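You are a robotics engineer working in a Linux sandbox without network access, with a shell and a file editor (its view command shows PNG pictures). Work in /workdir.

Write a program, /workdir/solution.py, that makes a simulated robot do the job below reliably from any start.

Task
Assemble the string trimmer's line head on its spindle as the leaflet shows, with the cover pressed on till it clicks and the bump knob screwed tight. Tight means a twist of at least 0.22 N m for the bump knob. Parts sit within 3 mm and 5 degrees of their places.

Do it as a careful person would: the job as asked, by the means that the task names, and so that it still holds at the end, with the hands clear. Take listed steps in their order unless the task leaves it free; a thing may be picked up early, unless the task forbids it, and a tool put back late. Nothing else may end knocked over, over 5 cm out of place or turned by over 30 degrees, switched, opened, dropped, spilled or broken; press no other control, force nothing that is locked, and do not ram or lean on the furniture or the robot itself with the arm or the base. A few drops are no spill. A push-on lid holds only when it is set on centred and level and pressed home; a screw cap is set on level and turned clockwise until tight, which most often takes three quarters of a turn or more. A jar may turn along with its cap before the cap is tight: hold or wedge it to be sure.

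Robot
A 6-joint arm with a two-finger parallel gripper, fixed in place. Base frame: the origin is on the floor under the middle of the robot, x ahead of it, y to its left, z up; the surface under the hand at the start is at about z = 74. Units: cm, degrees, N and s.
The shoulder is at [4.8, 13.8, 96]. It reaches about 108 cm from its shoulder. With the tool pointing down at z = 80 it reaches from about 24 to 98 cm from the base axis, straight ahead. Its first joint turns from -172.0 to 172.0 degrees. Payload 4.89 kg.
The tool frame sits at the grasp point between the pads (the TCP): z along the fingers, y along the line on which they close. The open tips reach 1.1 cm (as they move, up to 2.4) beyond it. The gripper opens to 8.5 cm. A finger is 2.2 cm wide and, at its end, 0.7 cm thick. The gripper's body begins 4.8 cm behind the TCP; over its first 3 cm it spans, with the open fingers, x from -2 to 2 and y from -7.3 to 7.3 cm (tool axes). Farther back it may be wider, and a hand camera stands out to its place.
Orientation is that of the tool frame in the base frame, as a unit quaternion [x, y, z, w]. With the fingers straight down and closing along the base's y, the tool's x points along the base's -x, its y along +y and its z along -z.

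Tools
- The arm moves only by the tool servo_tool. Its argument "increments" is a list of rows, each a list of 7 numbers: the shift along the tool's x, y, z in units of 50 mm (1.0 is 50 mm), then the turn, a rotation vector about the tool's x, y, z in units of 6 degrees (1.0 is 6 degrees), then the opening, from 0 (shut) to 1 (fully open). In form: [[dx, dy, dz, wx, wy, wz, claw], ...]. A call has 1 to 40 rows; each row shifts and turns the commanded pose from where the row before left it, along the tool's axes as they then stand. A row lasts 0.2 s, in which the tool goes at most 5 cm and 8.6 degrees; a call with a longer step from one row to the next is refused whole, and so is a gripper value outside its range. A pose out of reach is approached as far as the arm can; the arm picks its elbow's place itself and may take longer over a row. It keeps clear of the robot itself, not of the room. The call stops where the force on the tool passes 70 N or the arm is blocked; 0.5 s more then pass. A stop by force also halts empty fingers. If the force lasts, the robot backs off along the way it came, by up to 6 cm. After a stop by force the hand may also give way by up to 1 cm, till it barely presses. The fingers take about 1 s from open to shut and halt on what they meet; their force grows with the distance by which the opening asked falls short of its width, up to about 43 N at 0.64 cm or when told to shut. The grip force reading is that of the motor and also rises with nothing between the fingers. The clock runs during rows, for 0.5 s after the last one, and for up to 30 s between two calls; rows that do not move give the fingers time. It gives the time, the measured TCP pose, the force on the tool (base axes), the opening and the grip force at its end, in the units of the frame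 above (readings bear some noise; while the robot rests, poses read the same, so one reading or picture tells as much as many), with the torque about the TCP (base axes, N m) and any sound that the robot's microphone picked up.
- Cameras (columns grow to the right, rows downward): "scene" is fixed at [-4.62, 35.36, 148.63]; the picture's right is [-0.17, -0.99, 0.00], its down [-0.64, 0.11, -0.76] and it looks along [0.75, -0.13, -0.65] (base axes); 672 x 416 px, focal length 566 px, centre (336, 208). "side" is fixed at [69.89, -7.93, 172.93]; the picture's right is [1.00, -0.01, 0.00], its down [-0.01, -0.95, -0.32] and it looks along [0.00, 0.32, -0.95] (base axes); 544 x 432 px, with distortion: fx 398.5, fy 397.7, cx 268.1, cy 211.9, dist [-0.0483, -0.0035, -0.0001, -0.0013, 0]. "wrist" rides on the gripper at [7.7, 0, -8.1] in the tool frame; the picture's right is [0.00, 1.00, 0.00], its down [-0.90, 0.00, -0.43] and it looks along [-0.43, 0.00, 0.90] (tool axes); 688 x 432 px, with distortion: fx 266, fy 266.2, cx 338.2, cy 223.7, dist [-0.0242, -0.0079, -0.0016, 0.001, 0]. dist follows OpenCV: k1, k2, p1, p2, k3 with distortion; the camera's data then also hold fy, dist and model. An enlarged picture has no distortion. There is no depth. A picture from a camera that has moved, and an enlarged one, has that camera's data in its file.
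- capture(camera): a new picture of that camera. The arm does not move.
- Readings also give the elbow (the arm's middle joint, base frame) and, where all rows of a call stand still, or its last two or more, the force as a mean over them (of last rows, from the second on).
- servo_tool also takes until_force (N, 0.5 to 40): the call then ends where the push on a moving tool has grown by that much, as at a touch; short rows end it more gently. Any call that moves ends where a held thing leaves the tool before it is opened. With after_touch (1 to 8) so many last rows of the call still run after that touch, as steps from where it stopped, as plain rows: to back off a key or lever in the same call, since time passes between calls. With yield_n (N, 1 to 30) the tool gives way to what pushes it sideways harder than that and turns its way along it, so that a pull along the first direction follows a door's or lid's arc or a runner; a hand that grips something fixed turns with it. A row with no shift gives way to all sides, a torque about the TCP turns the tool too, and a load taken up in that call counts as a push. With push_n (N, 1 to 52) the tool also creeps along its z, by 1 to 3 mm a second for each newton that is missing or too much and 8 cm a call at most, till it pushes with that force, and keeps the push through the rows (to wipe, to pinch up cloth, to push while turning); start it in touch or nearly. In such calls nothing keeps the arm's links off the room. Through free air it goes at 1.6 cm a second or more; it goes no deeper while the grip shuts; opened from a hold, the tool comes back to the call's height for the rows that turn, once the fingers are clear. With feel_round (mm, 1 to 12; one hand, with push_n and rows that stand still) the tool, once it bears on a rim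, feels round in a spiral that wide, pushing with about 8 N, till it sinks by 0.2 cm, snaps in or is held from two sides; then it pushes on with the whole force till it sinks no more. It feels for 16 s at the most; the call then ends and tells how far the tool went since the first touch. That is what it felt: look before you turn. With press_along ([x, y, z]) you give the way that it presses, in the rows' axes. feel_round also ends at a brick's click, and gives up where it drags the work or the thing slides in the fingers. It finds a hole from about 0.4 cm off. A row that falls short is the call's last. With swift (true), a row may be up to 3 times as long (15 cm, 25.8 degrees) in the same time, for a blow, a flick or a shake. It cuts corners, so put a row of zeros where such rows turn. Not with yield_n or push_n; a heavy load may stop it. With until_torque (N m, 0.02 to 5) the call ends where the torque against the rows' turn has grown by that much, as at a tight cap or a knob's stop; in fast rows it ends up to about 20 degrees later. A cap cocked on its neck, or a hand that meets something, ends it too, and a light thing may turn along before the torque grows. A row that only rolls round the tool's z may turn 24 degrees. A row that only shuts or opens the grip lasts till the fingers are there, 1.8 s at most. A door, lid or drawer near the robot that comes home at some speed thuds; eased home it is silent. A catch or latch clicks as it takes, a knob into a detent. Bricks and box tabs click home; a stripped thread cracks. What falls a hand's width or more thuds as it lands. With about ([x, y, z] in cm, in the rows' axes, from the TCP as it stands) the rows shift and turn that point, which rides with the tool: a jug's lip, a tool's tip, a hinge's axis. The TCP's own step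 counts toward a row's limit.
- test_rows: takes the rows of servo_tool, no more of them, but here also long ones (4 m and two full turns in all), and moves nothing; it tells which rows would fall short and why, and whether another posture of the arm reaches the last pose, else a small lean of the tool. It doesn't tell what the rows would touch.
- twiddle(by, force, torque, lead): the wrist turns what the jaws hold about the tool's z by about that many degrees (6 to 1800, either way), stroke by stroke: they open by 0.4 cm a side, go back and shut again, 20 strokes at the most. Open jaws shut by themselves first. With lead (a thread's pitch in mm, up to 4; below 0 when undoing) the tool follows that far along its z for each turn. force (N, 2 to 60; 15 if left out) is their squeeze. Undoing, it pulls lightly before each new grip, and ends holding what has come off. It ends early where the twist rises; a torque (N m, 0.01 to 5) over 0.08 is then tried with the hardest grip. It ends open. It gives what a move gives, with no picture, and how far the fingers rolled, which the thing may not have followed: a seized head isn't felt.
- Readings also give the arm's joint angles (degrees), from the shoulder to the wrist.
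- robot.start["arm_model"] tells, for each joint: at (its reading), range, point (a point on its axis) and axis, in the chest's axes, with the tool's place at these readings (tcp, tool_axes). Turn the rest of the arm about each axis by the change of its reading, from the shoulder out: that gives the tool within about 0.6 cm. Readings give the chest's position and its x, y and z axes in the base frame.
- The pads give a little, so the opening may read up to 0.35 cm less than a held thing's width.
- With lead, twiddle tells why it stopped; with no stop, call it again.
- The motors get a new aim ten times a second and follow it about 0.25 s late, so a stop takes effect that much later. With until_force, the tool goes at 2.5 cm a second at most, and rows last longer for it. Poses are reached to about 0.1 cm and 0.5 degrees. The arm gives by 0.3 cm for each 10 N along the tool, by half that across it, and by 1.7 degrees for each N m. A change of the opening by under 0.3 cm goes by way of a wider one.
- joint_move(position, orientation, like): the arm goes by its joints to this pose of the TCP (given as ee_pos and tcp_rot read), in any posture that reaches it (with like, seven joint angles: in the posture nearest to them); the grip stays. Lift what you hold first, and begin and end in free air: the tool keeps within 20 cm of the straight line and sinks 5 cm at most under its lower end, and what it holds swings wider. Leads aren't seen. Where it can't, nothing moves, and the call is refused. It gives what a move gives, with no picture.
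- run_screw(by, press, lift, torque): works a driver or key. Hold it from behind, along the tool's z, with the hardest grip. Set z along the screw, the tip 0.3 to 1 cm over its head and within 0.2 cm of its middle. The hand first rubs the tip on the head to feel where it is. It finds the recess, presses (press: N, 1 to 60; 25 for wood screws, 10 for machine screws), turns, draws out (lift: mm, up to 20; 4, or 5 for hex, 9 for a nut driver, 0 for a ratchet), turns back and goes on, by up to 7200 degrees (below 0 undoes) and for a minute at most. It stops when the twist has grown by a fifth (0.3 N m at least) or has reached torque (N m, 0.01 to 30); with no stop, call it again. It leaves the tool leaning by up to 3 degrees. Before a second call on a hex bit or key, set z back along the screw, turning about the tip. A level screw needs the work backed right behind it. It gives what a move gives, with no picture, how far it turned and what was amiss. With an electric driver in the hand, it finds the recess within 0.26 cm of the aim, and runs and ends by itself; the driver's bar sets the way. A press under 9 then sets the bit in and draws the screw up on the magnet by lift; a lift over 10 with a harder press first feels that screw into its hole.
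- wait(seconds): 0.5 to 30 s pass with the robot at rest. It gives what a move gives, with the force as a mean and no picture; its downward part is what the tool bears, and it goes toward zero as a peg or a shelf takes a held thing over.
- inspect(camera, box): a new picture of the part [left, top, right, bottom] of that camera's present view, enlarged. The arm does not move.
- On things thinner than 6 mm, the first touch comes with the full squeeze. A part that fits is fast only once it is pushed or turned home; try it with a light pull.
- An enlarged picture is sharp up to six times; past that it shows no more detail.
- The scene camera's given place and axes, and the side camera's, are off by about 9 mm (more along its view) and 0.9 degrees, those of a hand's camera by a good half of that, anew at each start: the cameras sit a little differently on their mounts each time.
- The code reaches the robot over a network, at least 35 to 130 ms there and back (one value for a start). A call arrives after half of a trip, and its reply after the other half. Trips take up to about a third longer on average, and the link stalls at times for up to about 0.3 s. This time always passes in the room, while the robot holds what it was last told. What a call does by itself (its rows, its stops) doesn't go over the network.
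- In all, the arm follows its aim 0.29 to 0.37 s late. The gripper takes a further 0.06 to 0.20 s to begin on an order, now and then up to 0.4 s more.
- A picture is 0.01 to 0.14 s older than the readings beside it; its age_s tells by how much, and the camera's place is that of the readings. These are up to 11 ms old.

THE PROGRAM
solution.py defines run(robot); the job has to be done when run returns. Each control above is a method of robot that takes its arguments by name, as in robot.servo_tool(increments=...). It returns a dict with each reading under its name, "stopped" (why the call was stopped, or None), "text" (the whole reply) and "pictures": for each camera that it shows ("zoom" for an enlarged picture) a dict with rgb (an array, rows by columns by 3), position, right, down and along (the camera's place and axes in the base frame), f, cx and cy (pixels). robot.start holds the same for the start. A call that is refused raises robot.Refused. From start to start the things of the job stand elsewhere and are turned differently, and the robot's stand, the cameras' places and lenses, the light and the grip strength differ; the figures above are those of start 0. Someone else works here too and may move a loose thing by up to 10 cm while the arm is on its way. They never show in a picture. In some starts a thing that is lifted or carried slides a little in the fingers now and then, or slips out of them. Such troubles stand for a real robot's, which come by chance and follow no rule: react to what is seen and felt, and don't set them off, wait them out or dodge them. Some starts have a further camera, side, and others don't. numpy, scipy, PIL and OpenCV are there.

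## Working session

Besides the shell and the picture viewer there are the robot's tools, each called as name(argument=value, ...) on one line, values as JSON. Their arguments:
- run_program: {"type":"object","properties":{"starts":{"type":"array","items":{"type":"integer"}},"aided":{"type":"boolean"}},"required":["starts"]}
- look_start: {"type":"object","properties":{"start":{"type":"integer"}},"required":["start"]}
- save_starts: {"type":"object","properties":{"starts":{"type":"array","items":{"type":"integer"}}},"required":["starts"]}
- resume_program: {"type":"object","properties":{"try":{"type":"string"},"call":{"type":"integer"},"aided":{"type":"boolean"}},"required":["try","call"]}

Start 0 reads:
time: 0.0
ee_pos: [50.47, 17.17, 111.04]
tcp_rot: [0.0, 1.0, 0.0, 0.0]
wrist_force: [0.1, 0.5, -0.7]
ft_torque: [0.04, -0.01, 0.01]
gripper_width: 8.5
gripper_force: 0.1
joint angles: [4.8, -4.5, 0.0, 99.0, 94.6, 90.0, 4.8]
elbow: [2.58, 0.53, 138.24]
chest position: [0.01, 0.0, 96.0]
chest axes: [[1.0, 0.0, 0.0], [0.0, 1.0, 0.0], [0.0, 0.0, 1.0]]
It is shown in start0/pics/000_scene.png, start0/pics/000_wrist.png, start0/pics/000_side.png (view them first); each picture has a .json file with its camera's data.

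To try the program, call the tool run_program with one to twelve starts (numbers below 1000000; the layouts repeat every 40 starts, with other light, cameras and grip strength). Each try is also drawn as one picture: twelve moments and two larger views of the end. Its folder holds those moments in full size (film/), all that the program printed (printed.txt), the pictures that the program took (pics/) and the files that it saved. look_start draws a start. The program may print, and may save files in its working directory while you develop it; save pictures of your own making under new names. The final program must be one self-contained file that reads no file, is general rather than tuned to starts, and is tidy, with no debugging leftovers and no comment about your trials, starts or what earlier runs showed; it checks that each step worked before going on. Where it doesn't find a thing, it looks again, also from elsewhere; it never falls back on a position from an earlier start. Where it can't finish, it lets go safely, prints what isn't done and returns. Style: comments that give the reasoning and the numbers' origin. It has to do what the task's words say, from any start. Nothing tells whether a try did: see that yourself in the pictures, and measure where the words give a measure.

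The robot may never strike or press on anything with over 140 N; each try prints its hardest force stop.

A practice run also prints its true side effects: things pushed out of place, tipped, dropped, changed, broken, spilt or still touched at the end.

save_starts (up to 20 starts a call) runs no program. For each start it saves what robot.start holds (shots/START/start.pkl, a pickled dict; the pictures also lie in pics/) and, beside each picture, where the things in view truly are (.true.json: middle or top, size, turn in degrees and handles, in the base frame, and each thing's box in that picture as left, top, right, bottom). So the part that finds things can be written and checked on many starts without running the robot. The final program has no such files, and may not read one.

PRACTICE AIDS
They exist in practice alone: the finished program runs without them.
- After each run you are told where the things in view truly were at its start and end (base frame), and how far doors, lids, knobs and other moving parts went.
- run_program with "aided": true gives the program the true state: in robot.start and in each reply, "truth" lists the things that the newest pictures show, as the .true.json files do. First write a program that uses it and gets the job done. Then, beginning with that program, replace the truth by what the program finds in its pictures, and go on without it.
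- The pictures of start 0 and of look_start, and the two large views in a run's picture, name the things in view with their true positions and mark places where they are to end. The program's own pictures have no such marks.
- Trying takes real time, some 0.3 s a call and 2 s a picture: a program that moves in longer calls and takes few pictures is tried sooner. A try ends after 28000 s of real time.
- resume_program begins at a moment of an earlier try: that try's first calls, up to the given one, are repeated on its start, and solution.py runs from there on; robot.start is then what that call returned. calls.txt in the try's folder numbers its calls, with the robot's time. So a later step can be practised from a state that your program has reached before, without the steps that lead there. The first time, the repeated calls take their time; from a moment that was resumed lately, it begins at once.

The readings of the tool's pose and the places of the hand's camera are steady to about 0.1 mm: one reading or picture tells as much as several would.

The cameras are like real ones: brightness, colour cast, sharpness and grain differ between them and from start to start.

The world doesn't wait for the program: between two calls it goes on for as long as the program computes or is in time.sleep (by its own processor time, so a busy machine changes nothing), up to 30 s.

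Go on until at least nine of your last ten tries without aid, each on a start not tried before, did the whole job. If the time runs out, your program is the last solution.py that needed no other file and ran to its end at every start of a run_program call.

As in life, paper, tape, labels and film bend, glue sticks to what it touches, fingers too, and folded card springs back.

```bash
cd /workdir && ls -laR . | head -50 && cat start0/pics/*.json
```

```text
.:
total 16
drwxr-xr-x  4 agent agent 4096 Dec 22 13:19 .
drwxr-xr-x 22 root  root  4096 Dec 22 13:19 ..
drwxr-xr-x  2 agent agent 4096 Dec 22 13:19 pics
drwxr-xr-x  3 agent agent 4096 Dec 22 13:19 start0

./pics:
total 8
drwxr-xr-x 2 agent agent 4096 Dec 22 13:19 .
drwxr-xr-x 4 agent agent 4096 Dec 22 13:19 ..

./start0:
total 12
drwxr-xr-x 3 agent agent 4096 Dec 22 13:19 .
drwxr-xr-x 4 agent agent 4096 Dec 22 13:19 ..
drwxr-xr-x 2 agent agent 4096 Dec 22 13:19 pics

./start0/pics:
total 1092
drwxr-xr-x 2 agent agent   4096 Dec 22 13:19 .
drwxr-xr-x 3 agent agent   4096 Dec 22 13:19 ..
-rw-r--r-- 1 agent agent    196 Jan  1  1970 000_scene.json
-rw-r--r-- 1 agent agent 394941 Jan  1  1970 000_scene.png
-rw-r--r-- 1 agent agent    277 Jan  1  1970 000_side.json
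-rw-r--r-- 1 agent agent 315967 Jan  1  1970 000_side.png
-rw-r--r-- 1 agent agent    273 Jan  1  1970 000_wrist.json
-rw-r--r-- 1 agent agent 378727 Jan  1  1970 000_wrist.png
{"position": [-4.62, 35.36, 148.63], "right": [-0.1686, -0.9857, 0.0], "down": [-0.6435, 0.1101, -0.7575], "along": [0.7467, -0.1277, -0.6528], "f": 566.4, "cx": 336.0, "cy": 208.0, "age_s": 0.07}{"position": [69.89, -7.93, 172.93], "right": [0.9999, -0.0142, 0.0], "down": [-0.0135, -0.9478, -0.3186], "along": [0.0045, 0.3185, -0.9479], "f": 398.5, "cx": 268.1, "cy": 211.9, "fy": 397.7, "dist": [-0.0483, -0.0035, -0.0001, -0.0013, 0], "model": "radial", "age_s": 0.115}{"position": [42.78, 17.12, 119.09], "right": [0.0002, 1.0, -0.0013], "down": [0.9029, 0.0004, 0.4298], "along": [0.4298, -0.0013, -0.9029], "f": 266.0, "cx": 338.2, "cy": 223.7, "fy": 266.2, "dist": [-0.0242, -0.0079, -0.0016, 0.001, 0], "model": "radial", "age_s": 0.034}
```

View /workdir/start0/pics/000_scene.png

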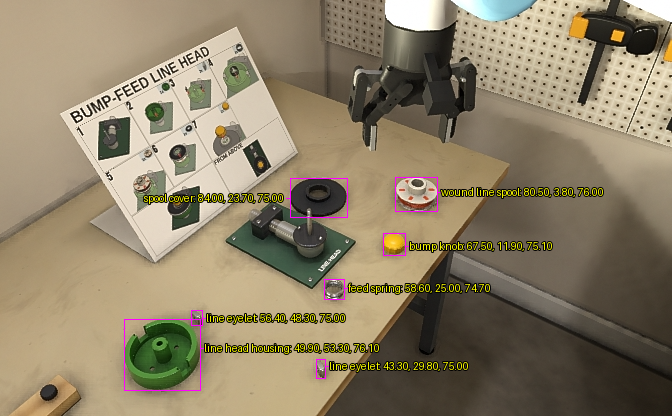

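View /workdir/start0/pics/000_wrist.png

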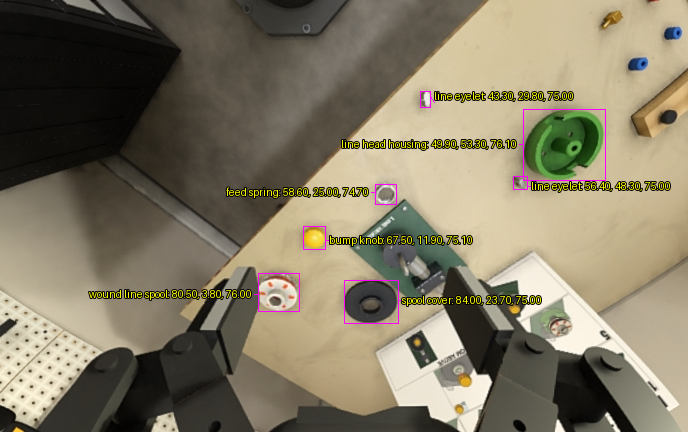

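View /workdir/start0/pics/000_side.png

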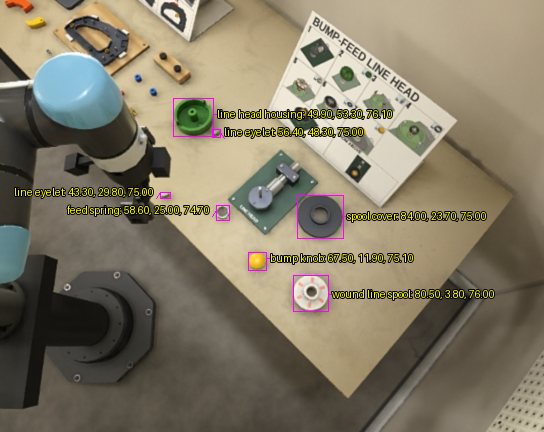

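```bash
cd /workdir && cat > solution.py <<'EOF'
import numpy as np, json
from PIL import Image
def run(robot):
    s = robot.start
    for k,v in s.items():
        if k!='pictures': print(k, v)
    boxes = {'leaf':[55,20,305,265],'l1':[70,90,150,170],'l2':[120,75,195,150],'l3':[160,55,230,125],'l4':[200,35,270,110],'l5':[100,140,180,220],'l6':[145,120,215,190],'l7':[190,95,260,165],'l8':[210,125,290,200],'l9':[140,170,230,250],
      'fix':[215,190,365,295],'hous':[115,300,215,400],'eye':[305,355,335,385],'spr':[315,272,355,305],'knob':[375,225,415,262],'spool':[385,168,447,218],'cover':[283,170,355,222]}
    for k,b in boxes.items():
        r = robot.inspect(camera='scene', box=b)
        Image.fromarray(r['pictures']['zoom']['rgb']).save(f'z_{k}.png')
    print(r['text'])
    print({k:v for k,v in r['pictures']['zoom'].items() if k!='rgb'}, r['pictures']['zoom']['rgb'].shape)
    r = robot.inspect(camera='side', box=[260,5,465,210])
    Image.fromarray(r['pictures']['zoom']['rgb']).save(f'z_sideleaf.png')
EOF
nproc; free -g; python3 -c "import cv2, scipy, numpy; print(cv2.__version__, scipy.__version__, numpy.__version__)"; pip list 2>/dev/null
```

```text
2
               total        used        free      shared  buff/cache   available
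Mem:               3           0           3           0           0           3
Swap:              0           0           0
4.12.0 1.16.1 2.3.5
```

run_program(starts=[0], aided=true)

```text
start 0: the program ran to its end; ended at 3 s after 18 calls; force stops 0; side effects: none; picture: runs/001_start0/film.png
truly, at the start (base frame, cm): line head housing middle [49.9, 53.3, 76.1], turned -137.0 degrees; line eyelet middle [43.3, 29.8, 75.0], turned -74.0 degrees; line eyelet middle [56.4, 48.3, 75.0], turned -54.0 degrees; feed spring middle [58.6, 25.0, 74.7], turned 82.0 degrees; wound line spool middle [80.5, 3.8, 76.0], turned -39.0 degrees; spool cover middle [84.0, 23.7, 75.0], turned -58.0 degrees; bump knob middle [67.5, 11.9, 75.1], turned -142.0 degrees
truly, at the end (base frame, cm): line head housing middle [49.9, 53.3, 76.1], turned -137.0 degrees; line eyelet middle [43.3, 29.8, 75.0], turned -74.0 degrees; line eyelet middle [56.4, 48.3, 75.0], turned -54.0 degrees; feed spring middle [58.6, 25.0, 74.7], turned 82.0 degrees; wound line spool middle [80.5, 3.8, 76.0], turned -39.0 degrees; spool cover middle [84.0, 23.7, 75.0], turned -58.0 degrees; bump knob middle [67.5, 11.9, 75.1], turned -142.0 degrees
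01]
gripper_width: 8.5
gripper_force: 0.1
joint angles: [4.8, -4.5, 0.0, 99.0, 94.6, 90.0, 4.8]
elbow: [2.58, 0.53, 138.24]
chest position: [0.01, 0.0, 96.0]
chest axes: [[1.0, 0.0, 0.0], [0.0, 1.0, 0.0], [0.0, 0.0, 1.0]]
time 0.0
ee_pos [50.47, 17.17, 111.04]
tcp_rot [0.0, 1.0, 0.0, 0.0]
wrist_force [0.1, 0.5, -0.7]
ft_torque [0.04, -0.01, 0.01]
gripper_width 8.5
gripper_force 0.1
joint angles [4.8, -4.5, 0.0, 99.0, 94.6, 90.0, 4.8]
elbow [2.58, 0.53, 138.24]
chest position [0.01, 0.0, 96.0]
chest axes [[1.0, 0.0, 0.0], [0.0, 1.0, 0.0], [0.0, 0.0, 1.0]]
truth [{'name': 'line head housing', 'centre': [49.9, 53.3, 76.1], 'size': [10.8, 10.8, 4.2], 'yaw': -137.0, 'tilt': 0, 'foot_top_z': [74.0, 78.2]}, {'name': 'line eyelet', 'centre': [43.3, 29.8, 75.0], 'size': [0.8, 2.2, 2.0], 'yaw': -74.0, 'tilt': 0, 'foot_top_z': [74.0, 76.0]}, {'name': 'line eyelet', 'centre': [56.4, 48.3, 75.0], 'size': [0.8, 2.2, 2.0], 'yaw': -54.0, 'tilt': 0, 'foot_top_z': [74.0, 76.0]}, {'name': 'feed spring', 'centre': [58.6, 25.0, 74.7], 'size': [3.5, 3.5, 1.4], 'yaw': 82.0, 'tilt': 0, 'foot_top_z': [74.0, 75.4]}, {'name': 'wound line spool', 'centre': [80.5, 3.8, 76.0], 'size': [8.4, 8.4, 4.0], 'yaw': -39.0, 'tilt': 0, 'foot_top_z': [74.0, 78.0]}, {'name': 'spool cover', 'centre': [84.0, 23.7, 75.0], 'size': [11.7, 11.7, 2.0], 'yaw': -58.0, 'tilt': 0, 'foot_top_z': [74.0, 76.0]}, {'name': 'bump knob', 'centre': [67.5, 11.9, 75.1], 'size': [4.2, 4.2, 2.3], 'yaw': -142.0, 'tilt': 0, 'foot_top_z': [74.0, 76.3]}]
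arm_model {'at': [4.81, -4.48, 0.0, 99.05, 94.59, 90.01, 4.79], 'range': [[-170.0, 170.0], [-95.0, 112.0], [0.0, 0.0], [2.0, 164.0], [-66.0, 273.0], [-170.0, 170.0], [-175.0, 175.0]], 'point': [[6.0, 0.0, 0.0], [4.84, 13.75, 0.0], [4.84, 13.75, 0.0], [2.63, 0.42, 42.37], [41.57, 3.69, 39.25], [40.51, 16.35, 39.25], [50.47, 17.18, 29.25]], 'axis': [[0.0, 0.0, 1.0], [-0.0838, 0.9965, 0.0], [0.0, 0.0, 0.0], [-0.0838, 0.9965, 0.0], [0.0838, -0.9965, 0.0], [-0.9965, -0.0838, -0.0003], [0.0003, -0.0001, -1.0]], 'slides': [False, False, False, False, False, False, False], 'tcp': [50.48, 17.18, 15.05], 'tool_axes': [[-1.0, -0.0003, -0.0003], [-0.0003, 1.0, -0.0001], [0.0003, -0.0001, -1.0]]}
8.00 times; it has an f, cx and cy of its own
{'position': array([ -4.62,  35.36, 148.63]), 'right': array([-0.1686, -0.9857,  0.    ]), 'down': array([-0.6435,  0.1101, -0.7575]), 'along': array([ 0.7467, -0.1277, -0.6528]), 'f': 4531.4, 'cx': 472.0, 'cy': 304.0, 'age_s': 0.092} (416, 672, 3)
```

save_starts(starts=[0,1,2,3,4,5,6,7,8,9,10,11,12,13,14,15,16,17,18,19])

```text
shots/0: start.pkl, pics/000_scene.true.json, pics/000_wrist.true.json, pics/000_side.true.json
shots/1: start.pkl, pics/000_scene.true.json, pics/000_wrist.true.json, pics/000_side.true.json
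shots/2: start.pkl, pics/000_scene.true.json, pics/000_wrist.true.json, pics/000_side.true.json
shots/3: start.pkl, pics/000_scene.true.json, pics/000_wrist.true.json, pics/000_side.true.json
shots/4: start.pkl, pics/000_scene.true.json, pics/000_wrist.true.json, pics/000_side.true.json
shots/5: start.pkl, pics/000_scene.true.json, pics/000_wrist.true.json, pics/000_side.true.json
shots/6: start.pkl, pics/000_scene.true.json, pics/000_wrist.true.json, pics/000_side.true.json
shots/7: start.pkl, pics/000_scene.true.json, pics/000_wrist.true.json, pics/000_side.true.json
shots/8: start.pkl, pics/000_scene.true.json, pics/000_wrist.true.json, pics/000_side.true.json
shots/9: start.pkl, pics/000_scene.true.json, pics/000_wrist.true.json, pics/000_side.true.json
shots/10: start.pkl, pics/000_scene.true.json, pics/000_wrist.true.json, pics/000_side.true.json
shots/11: start.pkl, pics/000_scene.true.json, pics/000_wrist.true.json, pics/000_side.true.json
shots/12: start.pkl, pics/000_scene.true.json, pics/000_wrist.true.json, pics/000_side.true.json
shots/13: start.pkl, pics/000_scene.true.json, pics/000_wrist.true.json, pics/000_side.true.json
shots/14: start.pkl, pics/000_scene.true.json, pics/000_wrist.true.json, pics/000_side.true.json
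shots/15: start.pkl, pics/000_scene.true.json, pics/000_wrist.true.json, pics/000_side.true.json
shots/16: start.pkl, pics/000_scene.true.json, pics/000_wrist.true.json, pics/000_side.true.json
shots/17: start.pkl, pics/000_scene.true.json, pics/000_wrist.true.json, pics/000_side.true.json
shots/18: start.pkl, pics/000_scene.true.json, pics/000_wrist.true.json, pics/000_side.true.json
shots/19: start.pkl, pics/000_scene.true.json, pics/000_wrist.true.json, pics/000_side.true.json
```

```bash
cd /workdir && ls -R runs/001_start0 | head -80; cat runs/001_start0/printed.txt | head -30; cat shots/1/pics/000_scene.true.json; ls shots/*/pics | head -30
```

```text
runs/001_start0:
calls.txt
film
film.png
pics
printed.txt
solution.py
z_cover.png
z_eye.png
z_fix.png
z_hous.png
z_knob.png
z_l1.png
z_l2.png
z_l3.png
z_l4.png
z_l5.png
z_l6.png
z_l7.png
z_l8.png
z_l9.png
z_leaf.png
z_sideleaf.png
z_spool.png
z_spr.png

runs/001_start0/film:
00_0s.png
01_0s.png
02_0s.png
03_0s.png
04_0s.png
05_0s.png
06_3s.png
07_3s.png
08_3s.png
09_3s.png
10_3s.png
11_3s.png

runs/001_start0/pics:
000_scene.json
000_scene.png
000_side.json
000_side.png
000_wrist.json
000_wrist.png
001_zoom.json
001_zoom.png
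002_zoom.json
002_zoom.png
003_zoom.json
003_zoom.png
004_zoom.json
004_zoom.png
005_zoom.json
005_zoom.png
006_zoom.json
006_zoom.png
007_zoom.json
007_zoom.png
008_zoom.json
008_zoom.png
009_zoom.json
009_zoom.png
010_zoom.json
010_zoom.png
011_zoom.json
011_zoom.png
012_zoom.json
012_zoom.png
013_zoom.json
013_zoom.png
014_zoom.json
014_zoom.png
015_zoom.json
015_zoom.png
016_zoom.json
016_zoom.png
017_zoom.json
stopped None
text time: 0.0
ee_pos: [50.47, 17.17, 111.04]
tcp_rot: [0.0, 1.0, 0.0, 0.0]
wrist_force: [0.1, 0.5, -0.7]
ft_torque: [0.04, -0.01, 0.01]
gripper_width: 8.5
gripper_force: 0.1
joint angles: [4.8, -4.5, 0.0, 99.0, 94.6, 90.0, 4.8]
elbow: [2.58, 0.53, 138.24]
chest position: [0.01, 0.0, 96.0]
chest axes: [[1.0, 0.0, 0.0], [0.0, 1.0, 0.0], [0.0, 0.0, 1.0]]
time 0.0
ee_pos [50.47, 17.17, 111.04]
tcp_rot [0.0, 1.0, 0.0, 0.0]
wrist_force [0.1, 0.5, -0.7]
ft_torque [0.04, -0.01, 0.01]
gripper_width 8.5
gripper_force 0.1
joint angles [4.8, -4.5, 0.0, 99.0, 94.6, 90.0, 4.8]
elbow [2.58, 0.53, 138.24]
chest position [0.01, 0.0, 96.0]
chest axes [[1.0, 0.0, 0.0], [0.0, 1.0, 0.0], [0.0, 0.0, 1.0]]
truth [{'name': 'line head housing', 'centre': [49.9, 53.3, 76.1], 'size': [10.8, 10.8, 4.2], 'yaw': -137.0, 'tilt': 0, 'foot_top_z': [74.0, 78.2]}, {'name': 'line eyelet', 'centre': [43.3, 29.8, 75.0], 'size': [0.8, 2.2, 2.0], 'yaw': -74.0, 'tilt': 0, 'foot_top_z': [74.0, 76.0]}, {'name': 'line eyelet', 'centre': [56.4, 48.3, 75.0], 'size': [0.8, 2.2, 2.0], 'yaw': -54.0, 'tilt': 0, 'foot_top_z': [74.0, 76.0]}, {'name': 'feed spring', 'centre': [58.6, 25.0, 74.7], 'size': [3.5, 3.5, 1.4], 'yaw': 82.0, 'tilt': 0, 'foot_top_z': [74.0, 75.4]}, {'name': 'wound line spool', 'centre': [80.5, 3.8, 76.0], 'size': [8.4, 8.4, 4.0], 'yaw': -39.0, 'tilt': 0, 'foot_top_z': [74.0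, 78.0]}, {'name': 'spool cover', 'centre': [84.0, 23.7, 75.0], 'size': [11.7, 11.7, 2.0], 'yaw': -58.0, 'tilt': 0, 'foot_top_z': [74.0, 76.0]}, {'name': 'bump knob', 'centre': [67.5, 11.9, 75.1], 'size': [4.2, 4.2, 2.3], 'yaw': -142.0, 'tilt': 0, 'foot_top_z': [74.0, 76.3]}]
arm_model {'at': [4.81, -4.48, 0.0, 99.05, 94.59, 90.01, 4.79], 'range': [[-170.0, 170.0], [-95.0, 112.0], [0.0, 0.0], [2.0, 164.0], [-66.0, 273.0], [-170.0, 170.0], [-175.0, 175.0]], 'point': [[6.0, 0.0, 0.0], [4.84, 13.75, 0.0], [4.84, 13.75, 0.0], [2.63, 0.42, 42.37], [41.57, 3.69, 39.25], [40.51, 16.35, 39.25], [50.47, 17.18, 29.25]], 'axis': [[0.0, 0.0, 1.0], [-0.0838, 0.9965, 0.0], [0.0, 0.0, 0.0], [-0.0838, 0.9965, 0.0], [0.0838, -0.9965, 0.0], [-0.9965, -0.0838, -0.0003], [0.0003, -0.0001, -1.0]], 'slides': [False, False, False, False, False, False, False], 'tcp': [50.48, 17.18, 15.05], 'tool_axes': [[-1.0, -0.0003, -0.0003], [-0.0003, 1.0, -0.0001], [0.0003, -0.0001, -1.0]]}
8.00 times; it has an f, cx and cy of its own
{'position': array([ -4.62,  35.36, 148.63]), 'right': array([-0.1686, -0.9857,  0.    ]), 'down': array([-0.6435,  0.1101, -0.7575]), 'along': array([ 0.7467, -0.1277, -0.6528]), 'f': 4531.4, 'cx': 472.0, 'cy': 304.0, 'age_s': 0.092} (416, 672, 3)
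{"time_s": 0.0, "things": [{"name": "line head housing", "centre": [54.8, 46.6, 76.1], "size": [10.8, 10.8, 4.2], "yaw": 44.0, "tilt": 0, "foot_top_z": [74.0, 78.2], "box": [223, 254, 281, 312]}, {"name": "line eyelet", "centre": [51.9, 26.8, 75.0], "size": [0.8, 2.2, 2.0], "yaw": 121.0, "tilt": 0, "foot_top_z": [74.0, 76.0], "box": [344, 252, 354, 262]}, {"name": "line eyelet", "centre": [36.1, 43.3, 75.0], "size": [0.8, 2.2, 2.0], "yaw": 43.0, "tilt": 0, "foot_top_z": [74.0, 76.0], "box": [303, 356, 310, 371]}, {"name": "feed spring", "centre": [85.1, 35.6, 74.7], "size": [3.5, 3.5, 1.4], "yaw": -28.0, "tilt": 0, "foot_top_z": [74.0, 75.4], "box": [244, 150, 259, 165]}, {"name": "wound line spool", "centre": [86.8, 18.9, 76.0], "size": [8.4, 8.4, 4.0], "yaw": 41.0, "tilt": 0, "foot_top_z": [74.0, 78.0], "box": [296, 113, 331, 145]}, {"name": "spool cover", "centre": [105.6, 11.2, 75.0], "size": [11.7, 11.7, 2.0], "yaw": 33.0, "tilt": 0, "foot_top_z": [74.0, 76.0], "box": [289, 58, 333, 90]}, {"name": "bump knob", "centre": [75.3, 4.9, 75.1], "size": [4.2, 4.2, 2.3], "yaw": 69.0, "tilt": 0, "foot_top_z": [74.0, 76.3], "box": [378, 134, 396, 152]}]}shots/0/pics:
000_scene.json
000_scene.png
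000_scene.true.json
000_side.json
000_side.png
000_side.true.json
000_wrist.json
000_wrist.png
000_wrist.true.json

shots/1/pics:
000_scene.json
000_scene.png
000_scene.true.json
000_side.json
000_side.png
000_side.true.json
000_wrist.json
000_wrist.png
000_wrist.true.json

shots/10/pics:
000_scene.json
000_scene.png
000_scene.true.json
000_side.json
000_side.png
000_side.true.json
000_wrist.json
```

View /workdir/runs/001_start0/z_leaf.png

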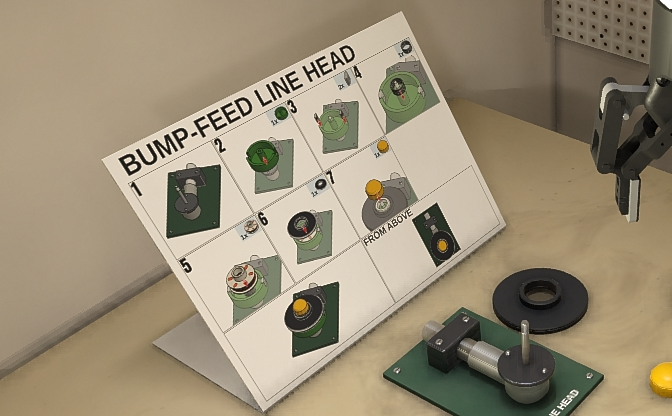

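View /workdir/runs/001_start0/film.png

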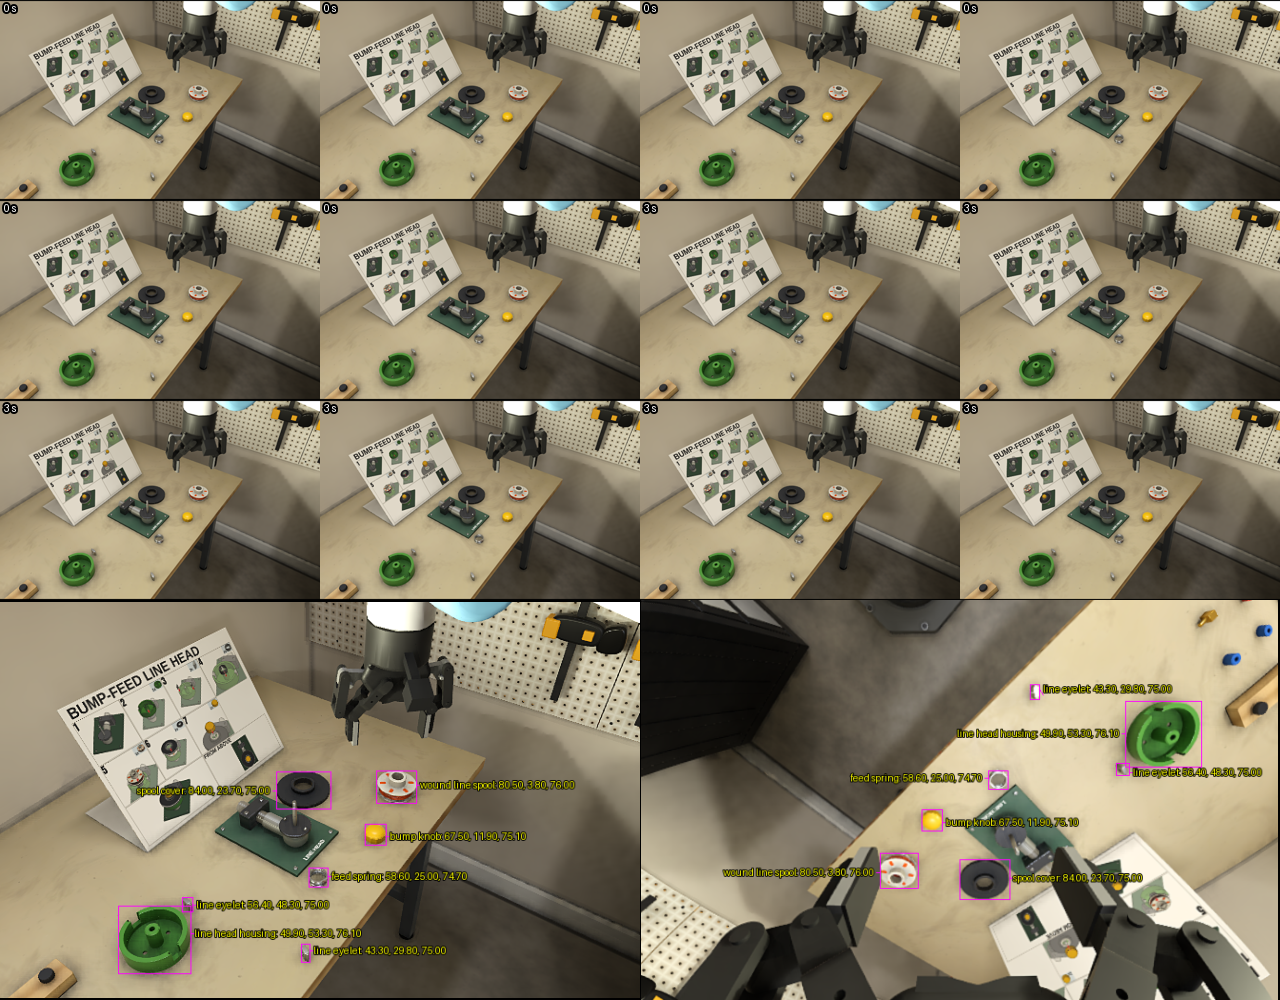

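```bash
cd /workdir && mkdir -p tools tmp && cat > tools/mont.py <<'EOF'
import sys, numpy as np
from PIL import Image, ImageDraw
def mont(out, cols, files, scale=1.0):
    ims=[Image.open(f).convert('RGB') for f in files]
    w=max(i.width for i in ims); h=max(i.height for i in ims)
    w=int(w*scale);h=int(h*scale)
    rows=(len(ims)+cols-1)//cols
    M=Image.new('RGB',(w*cols,h*rows))
    for k,(i,f) in enumerate(zip(ims,files)):
        if scale!=1: i=i.resize((int(i.width*scale),int(i.height*scale)),Image.LANCZOS)
        ImageDraw.Draw(i).text((2,2),'/'.join(f.split('/')[-3:]),fill=(255,0,255))
        M.paste(i,((k%cols)*w,(k//cols)*h))
    M.save(out)
if __name__=='__main__':
    a=sys.argv[1:]
    sc=1.0
    if a[0].startswith('-s'): sc=float(a[0][2:]); a=a[1:]
    mont(a[0],int(a[1]),a[2:],sc)
EOF
cd runs/001_start0; python3 ../../tools/mont.py ../../tmp/a.png 3 z_l1.png z_l2.png z_l3.png z_l4.png z_l5.png z_l6.png z_l7.png z_l8.png z_l9.png; python3 ../../tools/mont.py ../../tmp/b.png 3 z_fix.png z_hous.png z_eye.png z_spr.png z_knob.png z_spool.png z_cover.png z_sideleaf.png
```

```text
(no output)
```

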